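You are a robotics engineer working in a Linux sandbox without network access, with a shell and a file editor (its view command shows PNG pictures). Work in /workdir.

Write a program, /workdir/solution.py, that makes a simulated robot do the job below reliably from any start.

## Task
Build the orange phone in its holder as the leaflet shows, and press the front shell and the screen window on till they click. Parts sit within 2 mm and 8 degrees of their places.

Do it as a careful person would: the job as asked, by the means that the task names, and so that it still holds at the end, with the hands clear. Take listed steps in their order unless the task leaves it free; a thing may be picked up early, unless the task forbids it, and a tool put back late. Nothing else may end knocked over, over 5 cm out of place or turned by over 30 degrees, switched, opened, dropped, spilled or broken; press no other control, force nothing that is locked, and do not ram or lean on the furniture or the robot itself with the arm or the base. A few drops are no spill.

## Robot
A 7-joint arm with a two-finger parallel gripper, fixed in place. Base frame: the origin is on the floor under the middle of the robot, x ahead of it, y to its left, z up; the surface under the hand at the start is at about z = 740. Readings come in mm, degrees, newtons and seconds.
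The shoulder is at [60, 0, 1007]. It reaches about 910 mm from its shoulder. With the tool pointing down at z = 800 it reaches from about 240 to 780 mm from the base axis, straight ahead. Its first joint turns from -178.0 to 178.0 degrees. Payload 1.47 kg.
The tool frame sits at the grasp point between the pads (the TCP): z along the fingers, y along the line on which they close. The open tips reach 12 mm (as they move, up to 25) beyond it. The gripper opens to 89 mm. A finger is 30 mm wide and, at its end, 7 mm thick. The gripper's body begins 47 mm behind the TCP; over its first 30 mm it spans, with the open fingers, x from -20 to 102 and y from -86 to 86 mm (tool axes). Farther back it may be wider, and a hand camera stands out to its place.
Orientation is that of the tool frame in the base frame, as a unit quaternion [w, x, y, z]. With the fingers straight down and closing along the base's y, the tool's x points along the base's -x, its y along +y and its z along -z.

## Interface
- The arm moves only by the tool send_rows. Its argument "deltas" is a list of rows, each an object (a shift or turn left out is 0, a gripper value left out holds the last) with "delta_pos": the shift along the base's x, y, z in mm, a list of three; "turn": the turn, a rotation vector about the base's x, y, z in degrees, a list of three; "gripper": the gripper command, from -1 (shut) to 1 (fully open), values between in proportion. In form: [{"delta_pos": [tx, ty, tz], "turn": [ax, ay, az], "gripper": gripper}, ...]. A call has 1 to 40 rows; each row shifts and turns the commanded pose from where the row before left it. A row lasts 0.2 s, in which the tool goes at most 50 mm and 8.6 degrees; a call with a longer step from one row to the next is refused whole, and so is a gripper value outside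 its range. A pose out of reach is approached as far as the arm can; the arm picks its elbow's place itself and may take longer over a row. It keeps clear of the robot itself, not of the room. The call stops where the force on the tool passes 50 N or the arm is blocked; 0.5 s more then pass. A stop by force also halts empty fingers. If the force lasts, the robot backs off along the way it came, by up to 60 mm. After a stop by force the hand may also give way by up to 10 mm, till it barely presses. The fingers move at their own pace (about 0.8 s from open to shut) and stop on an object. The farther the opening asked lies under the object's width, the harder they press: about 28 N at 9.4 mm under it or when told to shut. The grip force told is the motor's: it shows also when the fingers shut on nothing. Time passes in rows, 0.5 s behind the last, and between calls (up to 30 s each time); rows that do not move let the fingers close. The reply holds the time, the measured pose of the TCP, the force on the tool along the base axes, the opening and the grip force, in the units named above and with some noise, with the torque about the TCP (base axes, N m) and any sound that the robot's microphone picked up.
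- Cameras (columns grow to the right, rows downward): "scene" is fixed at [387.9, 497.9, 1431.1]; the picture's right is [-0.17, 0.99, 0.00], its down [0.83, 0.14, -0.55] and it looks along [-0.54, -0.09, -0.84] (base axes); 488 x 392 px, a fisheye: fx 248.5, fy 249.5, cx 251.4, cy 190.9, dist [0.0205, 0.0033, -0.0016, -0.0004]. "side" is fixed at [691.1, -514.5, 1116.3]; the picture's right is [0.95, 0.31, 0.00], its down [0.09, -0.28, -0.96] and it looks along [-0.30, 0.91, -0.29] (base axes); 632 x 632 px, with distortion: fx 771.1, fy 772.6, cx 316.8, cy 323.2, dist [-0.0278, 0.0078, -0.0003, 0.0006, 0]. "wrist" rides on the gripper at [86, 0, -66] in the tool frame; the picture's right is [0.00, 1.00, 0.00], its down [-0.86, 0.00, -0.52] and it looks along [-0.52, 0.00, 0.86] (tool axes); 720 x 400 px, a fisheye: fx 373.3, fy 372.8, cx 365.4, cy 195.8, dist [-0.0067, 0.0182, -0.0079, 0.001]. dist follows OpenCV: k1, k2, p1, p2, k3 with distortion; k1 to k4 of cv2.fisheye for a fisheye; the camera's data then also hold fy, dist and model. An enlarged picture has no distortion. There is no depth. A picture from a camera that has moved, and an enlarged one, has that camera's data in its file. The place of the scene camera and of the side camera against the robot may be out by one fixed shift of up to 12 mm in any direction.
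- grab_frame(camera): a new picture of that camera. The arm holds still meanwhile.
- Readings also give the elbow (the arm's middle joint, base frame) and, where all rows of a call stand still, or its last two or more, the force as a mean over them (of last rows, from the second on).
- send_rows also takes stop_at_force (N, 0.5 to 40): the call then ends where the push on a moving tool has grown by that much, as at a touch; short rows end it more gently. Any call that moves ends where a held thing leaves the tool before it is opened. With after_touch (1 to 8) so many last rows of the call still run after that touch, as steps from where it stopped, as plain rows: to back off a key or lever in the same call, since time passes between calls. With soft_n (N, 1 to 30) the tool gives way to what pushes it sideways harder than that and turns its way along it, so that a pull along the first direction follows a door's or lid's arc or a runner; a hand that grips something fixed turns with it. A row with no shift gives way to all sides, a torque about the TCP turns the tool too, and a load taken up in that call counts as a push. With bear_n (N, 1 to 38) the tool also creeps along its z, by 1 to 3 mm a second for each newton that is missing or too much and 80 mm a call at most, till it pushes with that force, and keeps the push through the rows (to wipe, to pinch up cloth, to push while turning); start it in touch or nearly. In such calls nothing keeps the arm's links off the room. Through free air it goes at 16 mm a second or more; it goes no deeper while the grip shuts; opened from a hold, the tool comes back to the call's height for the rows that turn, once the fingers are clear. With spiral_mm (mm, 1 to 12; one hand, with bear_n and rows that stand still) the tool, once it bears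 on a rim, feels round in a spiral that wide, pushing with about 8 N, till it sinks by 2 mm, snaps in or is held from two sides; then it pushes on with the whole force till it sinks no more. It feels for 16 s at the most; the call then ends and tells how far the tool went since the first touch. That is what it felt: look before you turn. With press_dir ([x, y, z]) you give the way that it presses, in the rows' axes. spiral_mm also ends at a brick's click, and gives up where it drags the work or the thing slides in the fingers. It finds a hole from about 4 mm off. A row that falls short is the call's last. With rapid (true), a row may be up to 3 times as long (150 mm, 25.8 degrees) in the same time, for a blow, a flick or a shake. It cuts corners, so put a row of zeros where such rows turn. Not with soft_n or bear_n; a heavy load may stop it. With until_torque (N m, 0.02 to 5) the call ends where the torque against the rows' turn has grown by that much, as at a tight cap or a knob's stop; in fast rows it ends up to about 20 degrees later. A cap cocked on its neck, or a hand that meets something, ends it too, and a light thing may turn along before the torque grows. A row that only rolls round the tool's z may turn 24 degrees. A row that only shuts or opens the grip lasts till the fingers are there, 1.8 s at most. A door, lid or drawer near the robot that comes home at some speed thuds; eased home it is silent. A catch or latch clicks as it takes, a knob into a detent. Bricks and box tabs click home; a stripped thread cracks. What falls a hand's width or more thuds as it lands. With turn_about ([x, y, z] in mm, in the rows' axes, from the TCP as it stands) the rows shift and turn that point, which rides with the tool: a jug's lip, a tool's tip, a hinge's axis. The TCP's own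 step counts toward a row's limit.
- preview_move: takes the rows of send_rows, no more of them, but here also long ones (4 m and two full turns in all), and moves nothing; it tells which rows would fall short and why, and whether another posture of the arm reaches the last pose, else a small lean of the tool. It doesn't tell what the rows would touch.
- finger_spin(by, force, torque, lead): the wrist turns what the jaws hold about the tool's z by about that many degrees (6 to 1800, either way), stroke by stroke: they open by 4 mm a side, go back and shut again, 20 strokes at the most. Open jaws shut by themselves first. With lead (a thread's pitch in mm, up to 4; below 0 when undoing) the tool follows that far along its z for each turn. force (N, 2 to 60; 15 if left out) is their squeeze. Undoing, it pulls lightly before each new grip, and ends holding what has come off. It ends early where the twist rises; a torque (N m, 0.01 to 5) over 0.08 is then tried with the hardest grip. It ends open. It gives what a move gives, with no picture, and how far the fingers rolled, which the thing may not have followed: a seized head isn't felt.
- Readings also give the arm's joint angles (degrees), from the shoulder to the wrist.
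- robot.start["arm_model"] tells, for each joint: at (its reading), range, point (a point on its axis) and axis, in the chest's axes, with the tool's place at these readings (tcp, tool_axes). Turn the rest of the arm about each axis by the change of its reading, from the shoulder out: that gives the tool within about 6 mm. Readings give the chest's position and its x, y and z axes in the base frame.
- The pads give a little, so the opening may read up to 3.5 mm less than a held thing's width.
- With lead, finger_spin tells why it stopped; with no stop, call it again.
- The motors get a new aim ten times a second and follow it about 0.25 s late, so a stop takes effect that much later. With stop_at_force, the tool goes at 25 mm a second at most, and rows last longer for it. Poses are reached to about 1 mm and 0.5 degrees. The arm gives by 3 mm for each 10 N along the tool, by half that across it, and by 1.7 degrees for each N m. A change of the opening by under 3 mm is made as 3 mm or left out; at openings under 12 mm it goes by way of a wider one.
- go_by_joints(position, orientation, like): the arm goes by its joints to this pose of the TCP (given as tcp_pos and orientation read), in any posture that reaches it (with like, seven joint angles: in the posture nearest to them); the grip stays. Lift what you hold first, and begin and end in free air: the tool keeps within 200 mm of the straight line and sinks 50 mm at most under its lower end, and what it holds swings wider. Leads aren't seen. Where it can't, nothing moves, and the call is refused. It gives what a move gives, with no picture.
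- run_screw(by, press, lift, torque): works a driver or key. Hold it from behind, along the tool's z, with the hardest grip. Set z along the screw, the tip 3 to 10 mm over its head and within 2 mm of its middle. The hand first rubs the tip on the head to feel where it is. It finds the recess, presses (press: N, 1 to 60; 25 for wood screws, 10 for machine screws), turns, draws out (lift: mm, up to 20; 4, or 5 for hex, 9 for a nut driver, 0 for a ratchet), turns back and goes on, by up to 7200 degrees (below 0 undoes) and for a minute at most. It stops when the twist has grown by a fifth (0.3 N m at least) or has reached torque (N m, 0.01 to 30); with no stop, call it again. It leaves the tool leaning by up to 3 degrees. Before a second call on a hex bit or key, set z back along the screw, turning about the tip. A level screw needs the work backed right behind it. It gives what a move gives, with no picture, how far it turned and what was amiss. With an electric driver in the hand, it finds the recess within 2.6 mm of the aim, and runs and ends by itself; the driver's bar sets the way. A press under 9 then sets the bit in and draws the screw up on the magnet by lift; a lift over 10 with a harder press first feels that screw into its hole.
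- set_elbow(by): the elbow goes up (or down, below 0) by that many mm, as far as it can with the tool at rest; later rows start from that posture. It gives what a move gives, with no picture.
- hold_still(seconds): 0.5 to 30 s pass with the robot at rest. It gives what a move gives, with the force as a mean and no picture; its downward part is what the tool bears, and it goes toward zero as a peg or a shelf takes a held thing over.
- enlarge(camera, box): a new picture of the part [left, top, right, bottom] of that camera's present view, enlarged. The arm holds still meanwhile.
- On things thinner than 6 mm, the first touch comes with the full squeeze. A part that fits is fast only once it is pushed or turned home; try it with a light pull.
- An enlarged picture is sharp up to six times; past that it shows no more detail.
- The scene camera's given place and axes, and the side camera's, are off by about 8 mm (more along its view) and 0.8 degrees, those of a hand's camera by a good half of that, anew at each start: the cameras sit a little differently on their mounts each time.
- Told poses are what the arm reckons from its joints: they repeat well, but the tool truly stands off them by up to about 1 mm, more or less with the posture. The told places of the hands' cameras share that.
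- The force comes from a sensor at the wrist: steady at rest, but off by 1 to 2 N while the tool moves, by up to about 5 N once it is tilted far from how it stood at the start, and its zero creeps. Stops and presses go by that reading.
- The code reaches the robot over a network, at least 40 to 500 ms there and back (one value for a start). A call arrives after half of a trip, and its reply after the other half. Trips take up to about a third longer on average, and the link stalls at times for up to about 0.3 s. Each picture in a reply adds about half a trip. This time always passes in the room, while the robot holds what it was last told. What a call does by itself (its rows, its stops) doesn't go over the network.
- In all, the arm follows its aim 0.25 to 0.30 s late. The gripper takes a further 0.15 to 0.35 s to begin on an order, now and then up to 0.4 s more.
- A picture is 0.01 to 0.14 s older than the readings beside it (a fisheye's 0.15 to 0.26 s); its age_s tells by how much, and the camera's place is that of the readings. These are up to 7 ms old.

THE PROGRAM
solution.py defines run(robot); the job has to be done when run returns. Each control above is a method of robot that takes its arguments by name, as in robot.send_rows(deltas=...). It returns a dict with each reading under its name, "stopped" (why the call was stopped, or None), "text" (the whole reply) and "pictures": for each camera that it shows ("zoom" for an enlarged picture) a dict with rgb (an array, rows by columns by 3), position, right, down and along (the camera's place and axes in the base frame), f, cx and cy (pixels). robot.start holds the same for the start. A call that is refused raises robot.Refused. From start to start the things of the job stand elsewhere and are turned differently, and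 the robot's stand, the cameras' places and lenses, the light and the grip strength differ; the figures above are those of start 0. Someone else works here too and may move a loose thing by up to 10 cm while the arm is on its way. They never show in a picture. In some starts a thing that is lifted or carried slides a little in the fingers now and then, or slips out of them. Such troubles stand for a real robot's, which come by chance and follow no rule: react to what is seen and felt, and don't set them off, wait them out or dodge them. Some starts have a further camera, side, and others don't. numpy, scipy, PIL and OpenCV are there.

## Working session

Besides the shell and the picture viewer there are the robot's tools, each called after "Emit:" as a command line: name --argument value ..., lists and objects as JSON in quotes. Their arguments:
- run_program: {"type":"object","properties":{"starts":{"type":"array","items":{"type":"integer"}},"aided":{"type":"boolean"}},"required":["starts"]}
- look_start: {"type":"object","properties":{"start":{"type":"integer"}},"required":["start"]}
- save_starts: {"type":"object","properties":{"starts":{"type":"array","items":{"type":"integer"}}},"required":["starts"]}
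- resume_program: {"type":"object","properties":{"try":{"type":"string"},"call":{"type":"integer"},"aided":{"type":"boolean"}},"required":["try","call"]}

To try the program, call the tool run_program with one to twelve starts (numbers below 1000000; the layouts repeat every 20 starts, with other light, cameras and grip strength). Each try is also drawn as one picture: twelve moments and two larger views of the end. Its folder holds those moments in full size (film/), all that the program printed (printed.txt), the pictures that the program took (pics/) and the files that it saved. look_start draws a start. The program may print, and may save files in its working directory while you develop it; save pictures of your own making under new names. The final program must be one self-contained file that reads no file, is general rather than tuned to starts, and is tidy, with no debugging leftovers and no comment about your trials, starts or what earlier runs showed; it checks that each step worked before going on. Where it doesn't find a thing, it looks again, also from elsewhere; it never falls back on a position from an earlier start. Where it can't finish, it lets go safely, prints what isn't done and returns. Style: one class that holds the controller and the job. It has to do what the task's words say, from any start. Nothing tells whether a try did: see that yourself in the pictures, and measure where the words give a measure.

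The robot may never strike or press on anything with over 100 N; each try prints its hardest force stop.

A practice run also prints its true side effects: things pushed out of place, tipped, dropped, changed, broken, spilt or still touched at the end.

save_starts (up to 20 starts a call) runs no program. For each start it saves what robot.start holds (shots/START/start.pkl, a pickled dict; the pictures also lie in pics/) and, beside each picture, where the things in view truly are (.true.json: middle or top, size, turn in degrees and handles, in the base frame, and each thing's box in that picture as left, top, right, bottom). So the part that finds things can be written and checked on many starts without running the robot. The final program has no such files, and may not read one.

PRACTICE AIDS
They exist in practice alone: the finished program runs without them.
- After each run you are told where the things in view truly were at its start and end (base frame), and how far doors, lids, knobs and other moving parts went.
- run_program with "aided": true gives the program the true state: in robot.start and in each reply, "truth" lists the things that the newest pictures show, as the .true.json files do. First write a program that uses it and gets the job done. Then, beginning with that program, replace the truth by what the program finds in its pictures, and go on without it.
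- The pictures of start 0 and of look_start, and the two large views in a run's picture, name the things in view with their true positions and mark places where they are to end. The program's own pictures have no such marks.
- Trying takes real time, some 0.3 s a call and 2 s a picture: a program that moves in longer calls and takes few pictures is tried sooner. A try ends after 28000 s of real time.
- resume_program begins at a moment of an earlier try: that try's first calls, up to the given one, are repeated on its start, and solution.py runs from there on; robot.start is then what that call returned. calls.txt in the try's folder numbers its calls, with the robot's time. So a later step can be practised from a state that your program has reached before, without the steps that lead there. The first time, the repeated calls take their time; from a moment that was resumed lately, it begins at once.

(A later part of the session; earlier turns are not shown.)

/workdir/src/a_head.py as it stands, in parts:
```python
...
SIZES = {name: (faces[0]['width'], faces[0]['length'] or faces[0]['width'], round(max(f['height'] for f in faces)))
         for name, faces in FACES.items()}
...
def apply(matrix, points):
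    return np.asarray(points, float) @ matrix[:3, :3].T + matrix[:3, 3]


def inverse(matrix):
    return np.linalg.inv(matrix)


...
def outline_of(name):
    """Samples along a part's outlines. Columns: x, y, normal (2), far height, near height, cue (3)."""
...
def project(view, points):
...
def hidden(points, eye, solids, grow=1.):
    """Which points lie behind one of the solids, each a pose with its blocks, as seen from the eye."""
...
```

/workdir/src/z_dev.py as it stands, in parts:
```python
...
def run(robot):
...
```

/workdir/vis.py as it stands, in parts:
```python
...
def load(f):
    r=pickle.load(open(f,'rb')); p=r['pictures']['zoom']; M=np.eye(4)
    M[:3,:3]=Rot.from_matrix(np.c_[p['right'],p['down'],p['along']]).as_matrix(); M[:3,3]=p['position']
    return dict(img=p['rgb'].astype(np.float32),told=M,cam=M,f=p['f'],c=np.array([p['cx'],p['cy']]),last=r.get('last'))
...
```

Emit:
run_program --starts '[6,17,3]'

```text
start 6: the program ran to its end; ended at 979 s after 598 calls; force stops 1, the hardest at 50 N; side effects: none; picture: runs/014_start6/film.png
truly, at the start (base frame, mm): rear housing middle [513.0, 36.0, 752.0], turned -88.0 degrees; phone cell middle [547.0, -281.0, 756.0], turned -91.0 degrees; ringer middle [551.0, -341.0, 756.0], turned -91.0 degrees; vibrator motor middle [415.0, -283.0, 756.0], turned -91.0 degrees; rear camera middle [415.0, -343.0, 756.0], turned -91.0 degrees; torch diode middle [365.0, -283.0, 756.0], turned -91.0 degrees; torch diode middle [365.0, -343.0, 756.0], turned -91.0 degrees; earphone connector middle [410.0, -403.0, 756.0], turned -91.0 degrees; aerial strip middle [471.0, -308.0, 756.0], turned -91.0 degrees; charging connector middle [362.0, -403.0, 756.0], turned -91.0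 degrees; mouthpiece capsule middle [315.0, -282.0, 756.0], turned -91.0 degrees; main board middle [514.0, -406.0, 754.0], turned -91.0 degrees; phone screen middle [387.0, 31.0, 755.0], turned -88.0 degrees; earpiece middle [315.0, -342.0, 755.0], turned -91.0 degrees; call key strip middle [317.0, -64.0, 757.0], turned -88.0 degrees; number pad middle [310.0, 28.0, 757.0], turned -88.0 degrees
truly, at the end (base frame, mm): rear housing middle [464.0, -190.0, 756.0], turned -90.0 degrees; phone cell middle [450.0, -191.0, 755.0], turned -90.0 degrees; ringer middle [592.0, -339.0, 754.0], turned -105.0 degrees; vibrator motor middle [491.0, -206.0, 755.0], turned -90.0 degrees; rear camera middle [511.0, -192.0, 755.0], turned -90.0 degrees; torch diode middle [525.0, -201.0, 755.0], turned -91.0 degrees; torch diode middle [524.0, -179.0, 755.0], turned -90.0 degrees; earphone connector middle [512.0, -172.0, 755.0], turned -90.0 degrees; aerial strip middle [415.0, -190.0, 755.0], turned -90.0 degrees; charging connector middle [405.0, -183.0, 755.0], turned -90.0 degrees; mouthpiece capsule middle [404.0, -201.0, 755.0], turned -88.0 degrees; main board middle [464.0, -190.0, 760.0], turned -90.0 degrees; phone screen middle [488.0, -190.0, 762.0], turned -90.0 degrees; earpiece middle [345.0, -343.0, 752.0], turned -94.0 degrees; call key strip middle [450.0, -193.0, 764.0], turned -91.0 degrees; number pad middle [421.0, -190.0, 763.0], turned -90.0 degrees
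 as much as was asked; the commanded pose now lies on the row's line, as far along as the tool got {"joints allow a turn about the tool's z of": [240.0, -140.0], 'stops so far': '1, the hardest at 50 N', 'stopped in row 13': "the force on the tool changed by as much as was asked; the commanded pose now lies on the row's line, as far along as the tool got"}
   touch True 
      594 send t=970.2 p=[488.2, -186.9, 793.4] F=[-1.2, 0.9, 3.9] o=25.6 j= stopped in row 10: the force on the tool changed by as much as was asked; the commanded pose now lies on the row's line, as far along as the tool got {"joints allow a turn about the tool's z of": [240.0, -150.0], 'stops so far': '1, the hardest at 50 N', 'stopped in row 10': "the force on the tool changed by as much as was asked; the commanded pose now lies on the row's line, as far along as the tool got"}
      595 send t=972.9 p=[488.3, -187.0, 793.2] F=[-0.7, 1.3, 4.7] o=25.6 j= stopped in row 10: the force on the tool changed by as much as was asked; the commanded pose now lies on the row's line, as far along as the tool got {"joints allow a turn about the tool's z of": [240.0, -150.0], 'stops so far': '1, the hardest at 50 N', 'stopped in row 10': "the force on the tool changed by as much as was asked; the commanded pose now lies on the row's line, as far along as the tool got"}
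      596 send t=975.4 p=[488.2, -187.0, 793.2] F=[-1.0, 1.3, 4.6] o=25.6 j= stopped in row 9: the force on the tool changed by as much as was asked; the commanded pose now lies on the row's line, as far along as the tool got {"joints allow a turn about the tool's z of": [240.0, -150.0], 'stops so far': '1, the hardest at 50 N', 'stopped in row 9': "the force on the tool changed by as much as was asked; the commanded pose now lies on the row's line, as far along as the tool got"}
      597 send t=977.9 p=[488.3, -186.9, 793.2] F=[-1.1, 1.1, 5.7] o=25.6 j= stopped in row 9: the force on the tool changed by as much as was asked; the commanded pose now lies on the row's line, as far along as the tool got {"joints allow a turn about the tool's z of": [240.0, -150.0], 'stops so far': '1, the hardest at 50 N', 'stopped in row 9': "the force on the tool changed by as much as was asked; the commanded pose now lies on the row's line, as far along as the tool got"}
      598 send t=979.2 p=[488.5, -186.9, 816.4] F=[0.2, 0.6, 0.1] o=25.6 j=  {"joints allow a turn about the tool's z of": [240.0, -140.0], 'stops so far': '1, the hardest at 50 N'}

start 17: the program ran to its end; ended at 1014 s after 666 calls; force stops 1, the hardest at 50 N; side effects: none; picture: runs/014_start17/film.png
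truly, at the start (base frame, mm): rear housing middle [424.0, 383.0, 752.0], turned -45.0 degrees; phone cell middle [681.0, 169.0, 756.0], turned -47.0 degrees; ringer middle [724.0, 128.0, 756.0], turned -47.0 degrees; vibrator motor middle [587.0, 77.0, 756.0], turned -47.0 degrees; rear camera middle [628.0, 33.0, 756.0], turned -47.0 degrees; torch diode middle [550.0, 43.0, 756.0], turned -47.0 degrees; torch diode middle [591.0, -1.0, 756.0], turned -47.0 degrees; earphone connector middle [666.0, -14.0, 756.0], turned -47.0 degrees; aerial strip middle [644.0, 97.0, 756.0], turned -47.0 degrees; charging connector middle [630.0, -47.0, 756.0], turned -47.0 degrees; mouthpiece capsule middle [514.0, 8.0, 756.0], turned -47.0 degrees; main board middle [743.0, 55.0, 754.0], turned -47.0 degrees; phone screen middle [334.0, 293.0, 755.0], turned -45.0 degrees; earpiece middle [554.0, -35.0, 755.0], turned -47.0 degrees; call key strip middle [347.0, 176.0, 757.0], turned -45.0 degrees; number pad middle [280.0, 239.0, 757.0], turned -45.0 degrees
truly, at the end (base frame, mm): rear housing middle [534.0, 194.0, 756.0], turned -45.0 degrees; phone cell middle [524.0, 184.0, 755.0], turned -45.0 degrees; ringer middle [726.0, 129.0, 756.0], turned -46.0 degrees; vibrator motor middle [564.0, 202.0, 755.0], turned -45.0 degrees; rear camera middle [568.0, 225.0, 755.0], turned -45.0 degrees; torch diode middle [572.0, 13.0, 749.0], turned -27.0 degrees; torch diode middle [568.0, 244.0, 755.0], turned -45.0 degrees; earphone connector middle [554.0, 241.0, 755.0], turned -45.0 degrees; aerial strip middle [499.0, 159.0, 755.0], turned -45.0 degrees; charging connector middle [486.0, 157.0, 755.0], turned -45.0 degrees; mouthpiece capsule middle [499.0, 144.0,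 755.0], turned -47.0 degrees; main board middle [534.0, 194.0, 760.0], turned -45.0 degrees; phone screen middle [552.0, 213.0, 762.0], turned -45.0 degrees; earpiece middle [575.0, 236.0, 762.0], turned -45.0 degrees; call key strip middle [527.0, 187.0, 764.0], turned -45.0 degrees; number pad middle [507.0, 167.0, 764.0], turned -45.0 degrees
ch as was asked; the commanded pose now lies on the row's line, as far along as the tool got {"joints allow a turn about the tool's z of": [230.0, -190.0], 'stops so far': '1, the hardest at 50 N', 'stopped in row 8': "the force on the tool changed by as much as was asked; the commanded pose now lies on the row's line, as far along as the tool got"}
   touch True 
      660 send t=1004.5 p=[558.8, 219.3, 794.6] F=[-0.2, -0.3, 2.7] o=26.5 j= stopped in row 11: the force on the tool changed by as much as was asked; the commanded pose now lies on the row's line, as far along as the tool got {"joints allow a turn about the tool's z of": [230.0, -190.0], 'stops so far': '1, the hardest at 50 N', 'stopped in row 11': "the force on the tool changed by as much as was asked; the commanded pose now lies on the row's line, as far along as the tool got"}
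      661 send t=1007.4 p=[558.4, 219.2, 794.7] F=[0.2, -0.2, 2.5] o=26.5 j= stopped in row 11: the force on the tool changed by as much as was asked; the commanded pose now lies on the row's line, as far along as the tool got {"joints allow a turn about the tool's z of": [230.0, -190.0], 'stops so far': '1, the hardest at 50 N', 'stopped in row 11': "the force on the tool changed by as much as was asked; the commanded pose now lies on the row's line, as far along as the tool got"}
      662 send t=1010.3 p=[558.4, 219.3, 794.7] F=[0.6, -0.1, 2.7] o=26.5 j= stopped in row 11: the force on the tool changed by as much as was asked; the commanded pose now lies on the row's line, as far along as the tool got {"joints allow a turn about the tool's z of": [230.0, -190.0], 'stops so far': '1, the hardest at 50 N', 'stopped in row 11': "the force on the tool changed by as much as was asked; the commanded pose now lies on the row's line, as far along as the tool got"}
      663 send t=1012.9 p=[558.3, 219.2, 794.7] F=[0.5, -0.2, 2.5] o=26.5 j= stopped in row 10: the force on the tool changed by as much as was asked; the commanded pose now lies on the row's line, as far along as the tool got {"joints allow a turn about the tool's z of": [230.0, -190.0], 'stops so far': '1, the hardest at 50 N', 'stopped in row 10': "the force on the tool changed by as much as was asked; the commanded pose now lies on the row's line, as far along as the tool got"}
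      664 send t=1014.1 p=[557.4, 219.3, 818.6] F=[0.3, -0.1, -0.1] o=26.5 j=  {"joints allow a turn about the tool's z of": [230.0, -150.0], 'stops so far': '1, the hardest at 50 N'}

start 3: the program ran to its end; ended at 853 s after 541 calls; force stops 0; side effects: ph shell is still touched; picture: runs/014_start3/film.png
truly, at the start (base frame, mm): rear housing middle [519.0, 483.0, 752.0], turned -45.0 degrees; phone cell middle [769.0, 294.0, 756.0], turned -47.0 degrees; ringer middle [813.0, 253.0, 756.0], turned -47.0 degrees; vibrator motor middle [676.0, 200.0, 756.0], turned -47.0 degrees; rear camera middle [717.0, 157.0, 756.0], turned -47.0 degrees; torch diode middle [640.0, 166.0, 756.0], turned -47.0 degrees; torch diode middle [681.0, 122.0, 756.0], turned -47.0 degrees; earphone connector middle [756.0, 110.0, 756.0], turned -47.0 degrees; aerial strip middle [733.0, 221.0, 756.0], turned -47.0 degrees; charging connector middle [721.0, 77.0, 756.0], turned -47.0 degrees; mouthpiece capsule middle [604.0, 131.0, 756.0], turned -47.0 degrees; main board middle [833.0, 180.0, 754.0], turned -47.0 degrees; phone screen middle [430.0, 393.0, 755.0], turned -45.0 degrees; earpiece middle [645.0, 88.0, 755.0], turned -47.0 degrees; call key strip middle [444.0, 276.0, 757.0], turned -45.0 degrees; number pad middle [376.0, 338.0, 757.0], turned -45.0 degrees
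truly, at the end (base frame, mm): rear housing middle [639.0, 300.0, 756.0], turned -45.0 degrees; phone cell middle [629.0, 290.0, 755.0], turned -45.0 degrees; ringer middle [813.0, 252.0, 756.0], turned -46.0 degrees; vibrator motor middle [669.0, 308.0, 755.0], turned -45.0 degrees; rear camera middle [673.0, 331.0, 755.0], turned -45.0 degrees; torch diode middle [640.0, 162.0, 756.0], turned -26.0 degrees; torch diode middle [673.0, 350.0, 755.0], turned -45.0 degrees; earphone connector middle [658.0, 347.0, 755.0], turned -45.0 degrees; aerial strip middle [605.0, 265.0, 755.0], turned -45.0 degrees; charging connector middle [591.0, 261.0, 755.0], turned -46.0 degrees; mouthpiece capsule middle [604.0, 249.0, 755.0], turned -38.0 degrees; main board middle [639.0, 300.0, 760.0], turned -45.0 degrees; phone screen middle [655.0, 317.0, 762.0], turned -45.0 degrees; earpiece middle [680.0, 341.0, 762.0], turned -45.0 degrees; call key strip middle [629.0, 291.0, 764.0], turned -45.0 degrees; number pad middle [609.0, 270.0, 764.0], turned -47.0 degrees
 shell f=0.56 d=[ 2.13  0.84 -0.73] [-0.01  0.    0.55] at [1.61 0.83 6.01] [ 0.55 -0.89  0.86]
   fit#223 window f=0.20 d=[-1.21 -1.03  0.32] [-0.23  0.78  0.84] at [-0.11 23.68 16.43] [ 0.31 -0.12  1.7 ]
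=> window off [-1.21 -1.03  0.32] [-0.23  0.78  0.84] f=0.20 t=834
PRESS window
      533 send t=836.8 p=[654.8, 316.6, 796.8] F=[-1.4, 0.1, 0.6] o=25.6 j=  {"joints allow a turn about the tool's z of": [220.0, -160.0]}
      534 send t=839.5 p=[654.6, 316.9, 793.7] F=[-1.6, -0.1, 1.7] o=25.6 j= stopped in row 11: the force on the tool changed by as much as was asked; the commanded pose now lies on the row's line, as far along as the tool got {"joints allow a turn about the tool's z of": [220.0, -160.0], 'stopped in row 11': "the force on the tool changed by as much as was asked; the commanded pose now lies on the row's line, as far along as the tool got"}
   touch True 
      535 send t=843.1 p=[655.1, 317.3, 790.5] F=[-3.3, -0.8, 10.8] o=25.9 j=  {"joints allow a turn about the tool's z of": [220.0, -170.0]}
      536 send t=845.9 p=[655.5, 316.8, 788.4] F=[-1.6, 0.0, 2.9] o=25.2 j= stopped in row 11: the force on the tool changed by as much as was asked; the commanded pose now lies on the row's line, as far along as the tool got {"joints allow a turn about the tool's z of": [220.0, -170.0], 'stopped in row 11': "the force on the tool changed by as much as was asked; the commanded pose now lies on the row's line, as far along as the tool got"}
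      537 send t=848.9 p=[655.4, 316.7, 788.4] F=[-1.4, 0.2, 2.1] o=25.2 j= stopped in row 12: the force on the tool changed by as much as was asked; the commanded pose now lies on the row's line, as far along as the tool got {"joints allow a turn about the tool's z of": [220.0, -170.0], 'stopped in row 12': "the force on the tool changed by as much as was asked; the commanded pose now lies on the row's line, as far along as the tool got"}
      538 send t=852.0 p=[655.4, 316.6, 788.4] F=[-1.5, 0.0, 2.1] o=25.2 j= stopped in row 12: the force on the tool changed by as much as was asked; the commanded pose now lies on the row's line, as far along as the tool got {"joints allow a turn about the tool's z of": [220.0, -170.0], 'stopped in row 12': "the force on the tool changed by as much as was asked; the commanded pose now lies on the row's line, as far along as the tool got"}
      539 send t=853.2 p=[655.0, 316.5, 812.5] F=[-1.4, 0.2, 0.2] o=25.2 j=  {"joints allow a turn about the tool's z of": [220.0, -160.0]}
```

```bash
cd /workdir; cat > lg.sh <<'E'
#!/bin/bash
# lg.sh run  -> compact log
sed -E "s/\{\"joints allow a turn about the tool's z of\": \[[^]]*\](, )?/{/; s/'stopped in row [0-9]+': \"[^\"]*\"//; s/: the force on the tool changed by as much as was asked; the commanded pose now lies on the row's line, as far along as the tool got//; s/'stops so far': '[^']*'(, )?//; s/\{\}//; s/ j= / /; s/stopped in row/STOP/; s/^ +//" runs/$1/printed.txt
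E
chmod +x lg.sh; for s in 6 17 3; do ./lg.sh 014_start$s | grep -E "^=>|insert|CAL|sound|click|thud" | cut -c1-200; done; ./lg.sh 014_start6 | sed -n '/^PICK housing/,/^PICK earphone/p'
```

```text
CAL True [-2.9   0.36  1.76] [-0.41 -0.36  0.24] [ 464.69 -191.48  751.21]
insert True
=> housing off [ 0.03 -0.08 -0.51] [ 0.12 -0.14 -0.21] f=0.97 t=92
insert True
=> cell off [ 0.39 -0.34 -0.39] [0.66 0.05 0.01] f=0.87 t=123
insert True
=> motor off [-0.41 -0.23  0.  ] [-0.    0.   -0.08] f=0.97 t=166
insert True
=> ringer off [0.02 0.66 0.  ] [ 0.  0. -0.] f=0.46 t=197
insert True
=> earphone connector off [ 0.34  0.06 -0.  ] [-0.   -0.   -0.36] f=0.87 t=247
insert True
=> camera off [ 0.03 -0.2   0.  ] [-0.   -0.    0.09] f=0.71 t=293
insert True
=> left diode off [ 0.01  0.18 -0.  ] [ 0.   -0.   -0.39] f=0.60 t=329
insert True
=> right diode off [ 0.71  0.44 -0.  ] [ 0.   -0.   -1.61] f=0.58 t=372
insert True
=> mouthpiece off [ 0.21 -0.09  0.  ] [-0.  0. -0.] f=1.00 t=402
insert True
=> charging connector off [-0.1   0.22  0.  ] [-0.   -0.    0.14] f=0.88 t=437
insert True
=> aerial off [-0.1  -0.32 -0.  ] [-0.   0.  -0.2] f=0.99 t=473
insert True
=> board off [ 0.46 -0.04 -0.11] [ 0.08 -0.02 -0.01] f=0.66 t=504
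insert False
=> earpiece off [ 1.93 -1.17  0.  ] [ 0.   -0.    0.11] f=0.28 t=601
insert True
=> screen off [-0.14  0.66 -1.13] [-0.51  0.27  0.44] f=0.74 t=629
insert False
=> number pad off [ 0.16  1.39 -0.38] [ 1.77 -0.05 -0.02] f=0.66 t=704
insert False
=> call keys off [-0.38  2.19  0.  ] [ 0.    0.   -0.17] f=0.32 t=782
insert False
=> shell off [-0.22  1.29 -0.5 ] [ 2.09 -2.61 -0.51] f=0.52 t=876
insert False
=> window off [-3.14  0.08  0.54] [-0.18 -0.15 -1.09] f=0.58 t=962
CAL True [ 1.11  0.9  -1.49] [-0.02  0.34  0.06] [533.46 194.06 749.76]
insert True
=> housing off [-0.19  0.17 -0.61] [-0.04 -0.06 -0.05] f=0.98 t=105
insert True
=> cell off [-0.34 -0.03 -0.24] [ 0.35  0.27 -0.1 ] f=0.86 t=127
insert True
=> motor off [0.34 0.04 0.  ] [-0.   -0.    0.06] f=0.90 t=156
insert True
=> ringer off [-0.01  0.65  0.  ] [ 0.  0. -0.] f=0.46 t=185
insert False
=> earphone connector off [0.03 0.27 0.  ] [-0.   -0.   -0.42] f=0.88 t=264
insert True
=> camera off [0.3  0.24 0.  ] [0.   0.   0.06] f=0.84 t=300
insert True
=> left diode off [ 0.24 -0.23 -0.  ] [ 0.   -0.   -0.46] f=0.62 t=341
insert False
=> right diode off [ 1.68  0.34 -0.  ] [-0.    0.    0.08] f=0.34 t=425
insert True
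=> mouthpiece off [0.35 0.35 0.  ] [ 0.  0. -0.] f=1.00 t=470
insert False
=> charging connector off [ 0.22 -0.16 -0.  ] [-0.  -0.  -1.5] f=0.87 t=549
insert True
=> aerial off [-0.25 -0.42 -0.  ] [-0.   -0.    0.02] f=1.00 t=589
insert True
=> board off [0.2  0.53 0.04] [ 0.14 -0.11  0.09] f=0.60 t=618
insert False
=> earpiece off [-0.55 -1.91  0.  ] [ 0.    0.   -0.11] f=0.61 t=691
insert True
=> screen off [ 0.26  1.23 -0.87] [-0.49  0.24 -0.57] f=0.73 t=726
insert True
=> number pad off [-0.38  0.97 -0.86] [ 1.69  0.08 -0.83] f=0.63 t=758
insert False
=> call keys off [-1.36 -1.36  0.  ] [ 0.   -0.    0.97] f=0.38 t=824
insert False
=> shell off [-0.72  0.92  1.36] [-0.1   0.71 -0.24] f=0.61 t=911
insert False
=> window off [-0.35  0.84  1.34] [-1.97 -0.23 -0.99] f=0.64 t=997
CAL True [2.19 0.16 2.49] [-0.15 -0.29  0.42] [639.43 300.13 750.44]
insert True
=> housing off [ 0.19 -0.44 -0.59] [0.03 0.03 0.05] f=0.97 t=91
insert True
=> cell off [-0.15 -0.17 -0.37] [ 0.33  0.07 -0.13] f=0.84 t=123
insert True
=> motor off [0.04 0.23 0.  ] [-0.   -0.    0.91] f=0.67 t=155
insert True
=> ringer off [0.07 0.79 0.  ] [ 0.  0. -0.] f=0.48 t=184
insert True
=> earphone connector off [-0.29  0.41  0.  ] [-0.   -0.    0.02] f=0.90 t=223
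insert True
=> camera off [0.   0.46 0.  ] [-0.    0.   -0.33] f=0.70 t=267
insert True
=> left diode off [ 0.24  0.32 -0.  ] [-0.   -0.   -0.02] f=0.56 t=322
insert True
=> right diode off [ 1.78 -0.14 -0.  ] [ 0.    0.   -0.02] f=0.39 t=354
insert True
=> mouthpiece off [-0.22  0.22  0.  ] [ 0.  0. -0.] f=1.00 t=420
insert True
=> charging connector off [0.13 0.29 0.  ] [-0.   -0.    0.08] f=0.88 t=449
insert True
=> aerial off [-0.08 -0.42 -0.  ] [-0. -0. -0.] f=1.00 t=481
insert True
=> board off [-0.44 -0.26 -0.38] [-0.03 -0.23  0.09] f=0.61 t=509
insert True
=> earpiece off [ 2.03 -1.89  0.  ] [ 0.    0.   -0.18] f=0.57 t=543
insert True
=> screen off [ 0.3   0.69 -0.98] [-0.39  0.32 -0.29] f=0.71 t=566
insert True
=> number pad off [ 0.83  1.94 -0.55] [-0.6   0.13  0.1 ] f=0.29 t=605
insert False
=> call keys off [-0.01 -1.78 -0.  ] [-0.   -0.    1.02] f=0.41 t=676
insert False
=> shell off [0.74 0.17 0.93] [ 0.67 -0.91  0.38] f=0.65 t=762
insert True
=> window off [-1.21 -1.03  0.32] [-0.23  0.78  0.84] f=0.20 t=834
PICK housing
state 29
lean 10
30 send t=72.1 p=[515.6, 34.6, 793.6] F=[0.2, -0.4, -0.3] o=65.9 j=[85, 61, -84, 133, 80, 59, -48]  
fit#9 housing f=0.93 d=[ 0.39 -0.32  1.09] [ 0.22 -0.1  -0.01] at [-226.69   48.5    -4.11] [ 0.22 -0.1   2.31]
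32 send t=73.5 p=[515.6, 34.5, 793.6] F=[0.2, -0.3, -0.4] o=65.9  
33 send t=76.2 p=[515.1, 33.6, 772.6] F=[-0.1, 0.2, -0.7] o=65.9 j=[83, 62, -80, 133, 83, 58, -50]  
34 send t=77.5 p=[515.1, 33.6, 772.8] F=[0.1, 0.0, -0.6] o=58.0  
35 send t=79.6 p=[514.7, 33.9, 798.4] F=[-0.4, -0.1, -0.9] o=58.0  
fit#10 housing f=0.88 d=[ 1.53 -0.04 -0.24] [0.16 0.08 0.24] at [-225.61   48.43   20.82] [ 0.18 -0.04  2.45]
INSERT housing
37 send t=83.6 p=[463.8, -192.2, 785.0] F=[-0.3, -0.3, -0.8] o=58.0 j=[53, 58, -82, 134, 81, 61, -79]  
fit#11 housing f=0.87 d=[ 0.02  0.   -0.03] [-0.01 -0.03 -0.01] at [ 0.7  -1.53  7.78] [-0.06 -0.12  0.1 ]
fit#12 holder f=0.97 d=[-0.54  0.34  0.36] [ 0.02 -0.    0.06] at [-0.54  0.34  0.36] [ 0.02 -0.    0.06]
39 send t=85.8 p=[464.1, -191.2, 782.8] F=[-0.2, -0.4, -1.1] o=58.0  
40 send t=88.3 p=[464.3, -191.6, 780.0] F=[0.5, 0.1, -0.6] o=58.0 STOP 9 
touch True part-seat [ 0.93 -1.25  2.47] [-0.1   0.02  0.17]
insert True
RELEASE housing
41 send t=89.7 p=[464.2, -191.6, 780.0] F=[-0.3, -0.2, -1.0] o=62.0  
42 send t=91.6 p=[464.1, -191.8, 804.2] F=[0.2, -0.4, -1.1] o=62.0  
fit#13 holder f=1.00 d=[ 0.05  0.13 -0.38] [ 0.03 -0.01  0.  ] at [ 0.05  0.13 -0.38] [ 0.03 -0.01  0.  ]
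fit#14 housing f=0.97 d=[ 0.03 -0.08 -0.51] [ 0.12 -0.14 -0.21] at [ 0.03 -0.08 -0.51] [ 0.12 -0.14 -0.21]
=> housing off [ 0.03 -0.08 -0.51] [ 0.12 -0.14 -0.21] f=0.97 t=92
PICK cell
state 43
lean 20
44 send t=95.4 p=[550.0, -284.0, 806.2] F=[-0.3, -0.6, -1.4] o=46.1  
fit#15 cell f=0.90 d=[-0.86  0.11  0.81] [ 0.67 -0.11  0.01] at [90.56 83.25  2.53] [ 0.62 -0.1  -0.6 ]
46 send t=96.8 p=[549.8, -284.0, 806.1] F=[-0.3, -0.6, -1.4] o=46.1  
47 send t=99.5 p=[549.9, -283.0, 786.0] F=[0.1, -1.0, -1.5] o=46.1 j=[30, 60, -73, 115, 90, 60, -85]  
48 send t=101.4 p=[550.0, -282.9, 784.8] F=[0.4, -0.4, -1.3] o=46.1  
49 send t=103.4 p=[550.0, -282.8, 784.9] F=[-0.1, -0.3, -1.0] o=46.1  
50 send t=104.7 p=[549.9, -282.8, 785.0] F=[-0.3, -0.3, -0.8] o=37.9  
51 send t=106.8 p=[549.9, -283.0, 804.1] F=[-0.2, -0.4, -1.7] o=37.9  
fit#16 cell f=0.86 d=[ 0.97 -0.07  0.18] [0.68 0.1  0.06] at [91.77 83.06 21.74] [ 0.64 -0.06 -0.61]
INSERT cell
53 send t=110.1 p=[451.9, -191.9, 789.8] F=[-0.2, -0.4, -1.5] o=37.9 j=[56, 52, -84, 142, 92, 55, -90]  
fit#17 cell f=0.90 d=[0.02 0.04 0.16] [ 0.17 -0.04  0.02] at [  1.16 -15.94   7.67] [ 0.1  -0.33 -0.25]
fit#18 housing f=0.93 d=[ 0.19 -0.16  0.13] [-0.01  0.   -0.02] at [ 0.22 -0.24 -0.38] [ 0.1  -0.14 -0.23]
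55 send t=112.3 p=[451.6, -192.0, 787.4] F=[0.1, -0.6, -1.5] o=37.9  
56 send t=114.4 p=[451.8, -191.7, 785.1] F=[0.5, -0.3, -1.0] o=37.9 STOP 7 
touch True part-seat [ 0.94 -1.52  1.51] [0.   0.01 0.14]
fit#19 cell f=0.84 d=[-0.02  0.01  0.  ] [ 0.17  0.06 -0.02] at [  1.01 -15.63   3.17] [ 0.27 -0.25 -0.25]
fit#20 housing f=0.88 d=[0.39 0.17 0.01] [-0.02  0.    0.21] at [ 0.61 -0.07 -0.37] [ 0.09 -0.14 -0.02]
58 send t=115.8 p=[451.9, -191.9, 787.9] F=[-0.1, -0.4, -1.3] o=37.9  
59 send t=117.7 p=[452.6, -192.0, 786.9] F=[-0.4, -0.6, -1.5] o=37.9  
60 send t=120.0 p=[453.0, -191.5, 784.8] F=[0.0, -0.5, -1.6] o=37.9 STOP 8 
touch True part-seat [ 0.27 -0.49  1.2 ] [ 0.19  0.07 -0.09]
insert True
RELEASE cell
61 send t=121.3 p=[453.0, -191.9, 784.8] F=[-0.3, -0.4, -1.4] o=42.0  
62 send t=123.2 p=[452.9, -191.8, 808.8] F=[0.1, -0.4, -1.0] o=42.0  
fit#21 housing f=0.95 d=[ 0.02 -0.47  0.  ] [ 0.   -0.   -0.02] at [ 0.63 -0.54 -0.37] [ 0.09 -0.14 -0.03]
fit#22 cell f=0.87 d=[ 0.39 -0.34 -0.39] [0.66 0.05 0.01] at [  1.   -14.88   1.22] [ 0.75 -0.09 -0.02]
=> cell off [ 0.39 -0.34 -0.39] [0.66 0.05 0.01] f=0.87 t=123
PICK motor
state 63
lean 25
64 send t=128.0 p=[415.8, -286.4, 807.9] F=[-0.1, -0.7, -1.8] o=30.0  
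fit#23 motor f=0.91 d=[-0.55 -0.22  0.  ] [-0.   -0.   -1.01] at [ 94.13 -49.06   1.85] [-0.05  0.01 -0.51]
66 send t=130.3 p=[418.0, -286.4, 789.9] F=[-0.1, -0.4, -1.7] o=0.0  
67 send t=132.5 p=[418.1, -286.3, 788.3] F=[-0.4, -0.4, -0.9] o=0.0 STOP 8 
touch True 
fit#24 motor f=0.00 d=[0. 0. 0.] [0. 0. 0.] at [ 94.13 -49.06   2.94] [-0.05  0.01 -0.51]
68 send t=133.7 p=[415.5, -286.1, 793.6] F=[0.1, -0.2, -1.1] o=0.0  
69 send t=135.0 p=[415.4, -286.0, 793.8] F=[0.0, -0.5, -1.8] o=14.8  
70 send t=137.1 p=[415.8, -286.0, 787.0] F=[0.1, -0.2, -1.5] o=14.8  
71 send t=139.1 p=[415.9, -286.0, 786.9] F=[0.1, -0.3, -1.7] o=14.8  
72 send t=141.0 p=[415.9, -286.0, 786.7] F=[-0.2, -0.2, -1.3] o=14.8  
73 send t=142.5 p=[415.5, -286.1, 786.1] F=[-0.2, -0.5, -1.5] o=8.0  
74 send t=144.5 p=[415.8, -286.0, 805.1] F=[-0.1, -0.4, -1.2] o=8.0  
fit#25 motor f=0.72 d=[ 1.1  -0.34  0.  ] [-0.   0.  -0.3] at [ 94.86 -48.78  21.81] [-0.06 -0.06 -0.97]
INSERT motor
76 send t=147.4 p=[489.9, -209.0, 790.9] F=[0.0, -0.2, -1.4] o=8.0 j=[49, 50, -78, 137, 97, 53, -94]  
fit#26 motor f=0.97 d=[ 0.43  0.04 -0.  ] [-0.   -0.   -0.06] at [17.92 24.96  7.84] [-0.04 -0.02 -0.44]
fit#27 housing f=0.98 d=[-0.19  0.16  0.09] [-0.    0.    0.04] at [ 0.44 -0.37 -0.28] [ 0.09 -0.14  0.01]
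78 send t=149.7 p=[490.5, -208.2, 788.7] F=[0.1, -0.3, -1.4] o=8.0  
79 send t=151.7 p=[490.4, -208.3, 786.5] F=[0.5, -0.1, -0.3] o=8.0 STOP 7 
touch True part-seat [ 0.95 -1.52  1.48] [-0.14  0.28  0.09]
fit#28 motor f=0.90 d=[ 0.    0.01 -0.  ] [-0.    0.    0.05] at [17.16 25.21  3.21] [-0.01  0.01  0.06]
fit#29 housing f=0.99 d=[ 0.09 -0.02 -0.21] [-0.    0.   -0.01] at [ 0.54 -0.39 -0.49] [ 0.09 -0.14 -0.  ]
81 send t=153.0 p=[490.3, -208.2, 788.6] F=[0.3, -0.6, -1.4] o=8.0  
82 send t=154.9 p=[490.8, -208.8, 788.6] F=[0.2, -0.2, -1.3] o=8.0  
83 send t=157.2 p=[491.3, -208.3, 786.6] F=[-0.1, -0.1, -0.8] o=8.0 STOP 8 
touch True part-seat [ 0.85 -0.59  1.79] [-0.14  0.28  0.15]
fit#30 motor f=0.92 d=[ 0.   -0.01 -0.  ] [-0.    0.   -0.03] at [17.04 26.04  3.04] [-0.04  0.04  0.07]
fit#31 housing f=0.98 d=[-0.35 -0.02 -0.02] [-0.    0.    0.03] at [ 0.19 -0.41 -0.5 ] [ 0.08 -0.14  0.03]
85 send t=158.4 p=[491.3, -208.2, 788.6] F=[0.6, -0.1, -1.3] o=8.0  
86 send t=160.3 p=[491.9, -207.2, 788.6] F=[0.2, -0.2, -1.5] o=8.0  
87 send t=163.2 p=[491.7, -207.8, 784.4] F=[0.2, -0.1, 1.1] o=8.0  
touch False part-seat [ 0.7  -0.13 -0.4 ] [-0.03  0.28  0.09]
insert True
RELEASE motor
88 send t=164.5 p=[491.7, -207.5, 784.1] F=[0.6, 0.0, 1.5] o=12.7  
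89 send t=166.4 p=[491.4, -207.3, 807.2] F=[0.2, -0.4, -1.7] o=12.7  
fit#32 housing f=1.00 d=[0.36 0.21 0.14] [-0.    0.   -0.03] at [ 0.55 -0.2  -0.37] [ 0.08 -0.14  0.  ]
fit#33 motor f=0.97 d=[-0.41 -0.23  0.  ] [-0.    0.   -0.08] at [16.14 26.57  1.71] [ 0.08 -0.14 -0.08]
=> motor off [-0.41 -0.23  0.  ] [-0.    0.   -0.08] f=0.97 t=166
PICK ringer
state 90
lean 25
91 send t=171.4 p=[550.7, -343.6, 807.3] F=[0.4, 0.0, -1.4] o=30.0  
fit#34 ringer f=0.92 d=[-0.77  0.24  0.  ] [ 0.   -0.   -0.01] at [150.76  86.68   1.71] [-0.05  0.01  4.99]
93 send t=173.8 p=[552.3, -343.1, 790.4] F=[0.1, -0.5, -1.4] o=0.0  
94 send t=175.6 p=[552.8, -343.6, 788.8] F=[0.6, -0.5, -1.1] o=0.0 STOP 6 
touch True 
fit#35 ringer f=0.00 d=[ 0. -0.  0.] [0. 0. 0.] at [150.76  86.68   3.31] [-0.05  0.01 -0.  ]
95 send t=176.8 p=[551.3, -343.1, 793.9] F=[-0.1, -0.3, -1.8] o=0.0  
96 send t=178.3 p=[551.2, -343.1, 794.1] F=[0.4, -0.7, -1.5] o=26.7  
97 send t=180.4 p=[551.1, -343.1, 787.4] F=[0.5, -0.2, -1.0] o=26.7  
98 send t=182.4 p=[551.3, -343.4, 786.6] F=[0.5, -0.3, -1.9] o=26.7  
99 send t=183.9 p=[551.1, -344.2, 789.0] F=[-0.3, -1.1, 1.4] o=10.4  
100 send t=185.8 p=[551.2, -343.5, 804.7] F=[0.2, -0.5, -1.5] o=9.9  
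fit#36 ringer f=0.07 d=[ 1.67  1.13 -0.  ] [-0.  0. -0.] at [151.47  87.76  18.8 ] [-0.09 -0.01 -0.07]
INSERT ringer
102 send t=189.2 p=[490.4, -181.3, 794.1] F=[0.5, -0.4, -1.4] o=9.9 j=[55, 47, -79, 139, 97, 49, -92]  
fit#37 ringer f=0.20 d=[-0.97 -0.43  0.  ] [-0. -0. -0.] at [-11.31  25.79   8.03] [-0.02  0.08 -0.11]
fit#38 housing f=1.00 d=[-0.05 -0.32 -0.15] [-0.   -0.   -0.01] at [ 0.5  -0.52 -0.52] [ 0.08 -0.14 -0.01]
104 send t=191.5 p=[490.0, -181.8, 790.6] F=[0.1, -0.5, -1.8] o=9.9  
105 send t=194.2 p=[490.3, -182.0, 786.2] F=[0.3, -0.6, -1.5] o=9.9  
touch False part-seat [ 0.94 -1.77 -0.9 ] [-0.14  0.39 -0.05]
insert True
RELEASE ringer
106 send t=195.5 p=[490.2, -181.9, 786.2] F=[0.1, -0.3, -1.4] o=23.9  
107 send t=197.4 p=[489.7, -182.0, 810.1] F=[0.3, -0.2, -1.5] o=23.9  
fit#39 housing f=1.00 d=[0.03 0.04 0.36] [ 0.   -0.    0.05] at [ 0.53 -0.48 -0.16] [ 0.08 -0.14  0.04]
fit#40 ringer f=0.46 d=[0.02 0.66 0.  ] [ 0.  0. -0.] at [-11.48  28.17   1.85] [ 0.08 -0.14  0.04]
=> ringer off [0.02 0.66 0.  ] [ 0.  0. -0.] f=0.46 t=197
PICK earphone connector
```

View /workdir/runs/014_start17/film.png

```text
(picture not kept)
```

```bash
cd /workdir; cat > vf.py <<'E'
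# vf.py run fitnumbers... [-c cols] [-s size] [-z margin] [-n]
import sys,pickle,os
exec(open('/workdir/src/a_head.py').read())
a=sys.argv[1:]; o=dict(c=4,s=480,z=14,n=0)
for k in list(o):
    if '-'+k in a: i=a.index('-'+k); o[k]=int(a[i+1]); del a[i:i+2]
tiles=[]; run=None
for x in a:
    if not x.split(',')[0].isdigit(): run=x; continue
    ns=[int(t) for t in x.split(',')]; ds=[pickle.load(open('/workdir/runs/%s/fit%04d.pkl'%(run,n),'rb')) for n in ns]
    d=ds[0]; v=d['view']; im=np.load('/workdir/runs/%s/img%04d.npy'%(run,v['id'])); v['image']=im
    w,l,h=SIZES[d['name']]; P=project(v,apply(d['M'],[(x*(w/2+o['z']),y*(l/2+o['z']),z) for x in(-1,1) for y in(-1,1) for z in(0,h)])).clip(0,im.shape[0])
    half=np.ptp(P,axis=0).max()/2; mid=(P.min(0)+P.max(0))/2; k=o['s']/(2*half)
    A=np.array([[k,0,-(mid[0]-half)*k],[0,k,-(mid[1]-half)*k]]); t=cv2.warpAffine(np.ascontiguousarray(im[:,:,::-1]),A,(o['s'],o['s']),flags=cv2.INTER_CUBIC)
    t=(255*(t/255.)**.75).astype(np.uint8)
    for d,col in zip(ds,[(0,255,0),(255,0,255),(0,255,255)]):
        if o['n']: break
        ol=outline_of(d['name']); eye=v['camera'][:3,3]; near=((apply(inverse(d['M']),eye)[:2]-ol[:,:2])*ol[:,2:4]).sum(1)>0
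        pl=apply(d['M'],np.c_[ol[:,:2],np.where(near,ol[:,5],ol[:,4])]); hid=hidden(pl,eye,d['solids'])
        for p,hh in zip(project(v,pl)@A[:,:2].T+A[:,2],hid): cv2.circle(t,tuple((p*4).astype(int).tolist()),4,(0,0,255) if hh else col,-1,shift=2)
    cv2.putText(t,'%s #%s %s %.2f'%(run.split('start')[1],x,ds[0]['name'],ds[0]['f']),(4,16),0,.5,(0,255,255),1); tiles.append(t)
while len(tiles)%o['c']: tiles.append(tiles[0]*0)
cv2.imwrite('/workdir/v/a.png',np.vstack([np.hstack(tiles[i:i+o['c']]) for i in range(0,len(tiles),o['c'])]))
E
python vf.py 014_start6 23 25 26,27 28,29 30,31 33 34 36; for s in 17 3; do ./lg.sh 014_start$s | sed -n '/^PICK ringer/,/^INSERT ringer/p'; done;  ./lg.sh 014_start17 | sed -n '/^PICK right diode/,/^INSERT right/p'; ./lg.sh 014_start3 | sed -n '/^PICK right diode/,/^INSERT right/p';  ./lg.sh 014_start6 | sed -n '/^PICK earpiece/,/^INSERT earp/p'
```

```text
PICK ringer
state 83
lean 25
84 send t=160.8 p=[725.2, 129.5, 806.9] F=[-0.3, 0.4, -0.5] o=30.0 j=[51, 64, -65, 89, 88, 64, -87]  
fit#28 ringer f=0.74 d=[-0.19  0.72 -0.  ] [ 0.   -0.    0.02] at [181.05  89.9    3.16] [0.02 0.01 5.02]
86 send t=163.0 p=[726.8, 131.7, 789.7] F=[-0.1, 0.4, -0.4] o=0.0  
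87 send t=165.7 p=[726.6, 131.5, 787.3] F=[-0.2, 0.4, 0.5] o=0.0 STOP 10 
touch True 
fit#29 ringer f=0.00 d=[0. 0. 0.] [ 0.  0. -0.] at [181.05  89.9    3.24] [0.01 0.01 0.  ]
88 send t=166.8 p=[725.9, 130.3, 791.8] F=[0.0, 0.4, -0.5] o=0.0  
89 send t=168.2 p=[725.9, 130.3, 791.8] F=[0.0, 0.3, -0.6] o=26.7  
90 send t=170.3 p=[725.6, 130.3, 785.1] F=[-0.2, 0.3, -0.3] o=26.7  
91 send t=171.6 p=[726.5, 129.8, 787.5] F=[0.2, 0.3, 2.5] o=9.9  
92 send t=173.6 p=[725.6, 130.8, 804.9] F=[-0.4, 0.4, -0.5] o=9.9  
fit#30 ringer f=0.20 d=[2.25 2.12 0.  ] [-0.  0. -0.] at [181.83  92.69  20.37] [0.17 0.23 0.12]
INSERT ringer
PICK ringer
state 88
lean 25
89 send t=159.4 p=[816.1, 255.4, 807.1] F=[-0.1, -1.3, -0.9] o=29.5  
fit#32 ringer f=0.70 d=[-0.44  0.34 -0.  ] [ 0.   -0.    0.02] at [155.72  90.55   2.4 ] [-0.02  0.   -4.98]
91 send t=161.6 p=[816.9, 257.4, 789.9] F=[-0.1, -1.3, -1.0] o=0.0  
92 send t=163.5 p=[817.9, 257.0, 787.6] F=[-0.5, -1.4, -0.3] o=0.0 STOP 6 
touch True 
fit#33 ringer f=0.00 d=[-0. -0.  0.] [ 0.  0. -0.] at [155.72  90.55   2.8 ] [-0.02  0.   -0.  ]
93 send t=164.5 p=[816.2, 256.2, 793.0] F=[-0.2, -1.3, -1.0] o=0.0  
94 send t=165.7 p=[816.2, 256.1, 792.9] F=[-0.3, -1.4, -1.0] o=26.6  
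95 send t=167.7 p=[815.9, 256.3, 785.3] F=[-0.3, -1.2, -0.9] o=26.6  
96 send t=169.5 p=[815.9, 256.3, 785.4] F=[-0.1, -1.2, -0.9] o=26.6  
97 send t=170.9 p=[816.4, 257.0, 788.0] F=[-0.2, -1.1, 2.2] o=10.1  
98 send t=172.9 p=[816.1, 256.0, 805.3] F=[-0.2, -1.3, -1.1] o=10.1  
fit#34 ringer f=0.28 d=[1.26 2.23 0.  ] [-0.  0. -0.] at [157.45  91.65  20.13] [-0.1   0.02 -0.09]
INSERT ringer
PICK right diode
state 203
lean 25
204 send t=344.1 p=[568.5, 243.3, 855.3] F=[0.8, 0.3, -0.1] o=12.7  
205 go_b t=345.6 p=[568.1, 243.8, 855.0] F=[0.6, 0.2, -0.8] o=12.7 j=[90, 44, -65, 111, 21, 43, 64]  
206 send t=348.7 p=[551.7, 42.5, 808.1] F=[0.9, 0.4, -0.3] o=30.0 j=[78, 35, -64, 134, 22, 21, 48]  
fit#80 right diode f=0.82 d=[ 1.1  -0.59  0.  ] [-0.    0.    0.85] at [119.97 -94.49   3.13] [ 0.01  0.01 -2.05]
208 send t=350.9 p=[553.6, 40.7, 790.1] F=[0.8, 0.3, -0.3] o=0.0  
209 send t=353.6 p=[553.4, 40.0, 786.4] F=[0.7, -0.1, -0.8] o=0.0 STOP 10 
touch True 
fit#81 right diode f=0.00 d=[0. 0. 0.] [0. 0. 0.] at [119.97 -94.49   2.31] [ 0.01  0.01 -2.05]
210 send t=354.6 p=[552.6, 41.3, 792.3] F=[0.5, 0.1, -0.4] o=0.0  
211 send t=355.9 p=[552.6, 41.4, 792.2] F=[0.6, 0.2, -0.5] o=16.0  
212 send t=358.0 p=[552.5, 41.1, 785.2] F=[0.7, 0.3, -0.5] o=16.0  
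213 send t=359.8 p=[552.5, 41.0, 785.3] F=[0.8, 0.3, -0.4] o=16.0  
214 send t=361.7 p=[552.4, 40.9, 784.6] F=[0.6, 0.2, -0.4] o=16.0  
215 send t=363.2 p=[552.3, 41.0, 784.6] F=[0.6, 0.2, -0.4] o=0.0  
216 send t=365.2 p=[552.1, 41.5, 804.8] F=[0.8, 0.2, -0.7] o=0.0  
fit#82 right diode f=0.00 d=[0. 0. 0.] [ 0. -0. -0.] at [119.47 -93.84  22.38] [ 0.23 -0.08 -2.02]
INSERT right diode
PICK right diode
state 196
lean 25
197 send t=325.5 p=[674.4, 350.0, 853.9] F=[0.2, -0.1, -0.7] o=13.3  
198 go_b t=326.9 p=[673.9, 348.1, 855.5] F=[0.1, -0.7, 0.0] o=13.3 j=[62, 61, -48, 62, 18, 63, 72]  
199 send t=329.7 p=[641.0, 164.5, 807.9] F=[-0.2, -0.1, -0.2] o=30.2 j=[66, 47, -51, 105, 18, 36, 62]  
fit#76 right diode f=0.84 d=[ 0.1  -0.26  0.  ] [-0.    0.    1.56] at [ 95.78 -94.44   2.46] [-0.02  0.   -1.57]
201 send t=331.8 p=[642.6, 163.8, 789.7] F=[-0.1, 0.0, -0.1] o=0.0  
202 send t=334.4 p=[642.5, 164.0, 787.6] F=[-0.2, -0.2, 0.7] o=0.0 STOP 10 
touch True 
fit#77 right diode f=0.00 d=[0. 0. 0.] [ 0.  0. -0.] at [ 95.78 -94.44   2.85] [-0.02  0.   -1.57]
203 send t=335.4 p=[640.7, 165.0, 792.3] F=[-0.1, -0.1, -0.3] o=0.0  
204 send t=336.8 p=[640.6, 164.9, 792.4] F=[-0.2, -0.2, -0.3] o=15.8  
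205 send t=338.8 p=[640.4, 164.8, 785.4] F=[-0.2, -0.3, -0.3] o=15.8  
206 send t=340.6 p=[641.3, 164.9, 786.0] F=[0.0, -0.2, -0.2] o=15.8  
207 send t=341.8 p=[641.3, 164.9, 786.4] F=[-0.3, -0.5, 1.3] o=0.0  
208 send t=342.9 p=[640.6, 164.9, 795.7] F=[-0.2, -0.1, -0.4] o=0.0 STOP 4: the held thing left the tool; the commanded pose is now the measured one {'stopped in row 4': 'the held thing left the tool; the commanded pose is now the measured one'}
fit#78 right diode f=0.00 d=[0. 0. 0.] [-0. -0. -0.] at [ 95.63 -94.8   11.97] [ 0.07 -0.12 -1.54]
INSERT right diode
PICK earpiece
state 290
lean 25
291 send t=509.9 p=[316.0, -343.6, 805.9] F=[-0.2, -0.7, -1.6] o=29.5 j=[20, 31, -82, 142, 79, 52, -119]  
fit#116 earpiece f=0.89 d=[ 0.15 -0.21  0.  ] [ 0.   -0.   -0.39] at [ 153.74 -149.92    1.93] [-0.05  0.01 -0.77]
293 send t=512.3 p=[317.3, -343.8, 787.4] F=[-0.6, -0.5, -1.2] o=0.0  
294 send t=515.5 p=[317.4, -343.4, 782.2] F=[-0.2, -0.6, -0.8] o=0.0 STOP 12 
touch True 
fit#117 earpiece f=0.00 d=[0. 0. 0.] [ 0.  0. -0.] at [ 153.74 -149.92   -1.08] [-0.05  0.01 -0.77]
295 send t=516.6 p=[315.4, -343.9, 788.2] F=[-0.2, -0.7, -1.6] o=0.0  
296 send t=518.1 p=[315.4, -343.8, 788.2] F=[-0.1, -0.4, -1.7] o=22.0  
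297 send t=520.3 p=[315.8, -343.8, 781.9] F=[-0.2, -0.5, -1.4] o=22.0  
298 send t=522.2 p=[315.8, -343.4, 780.8] F=[0.2, -0.9, -1.3] o=22.0  
299 send t=523.5 p=[315.8, -343.4, 780.9] F=[0.0, -0.7, -1.4] o=10.8  
300 send t=525.7 p=[315.4, -343.4, 803.3] F=[-0.7, -0.8, -3.5] o=10.8  
fit#118 earpiece f=0.22 d=[-0.    1.66 -0.  ] [0.   0.   0.07] at [ 153.8  -148.72   21.09] [-0.06 -0.22 -0.89]
INSERT earpiece
```

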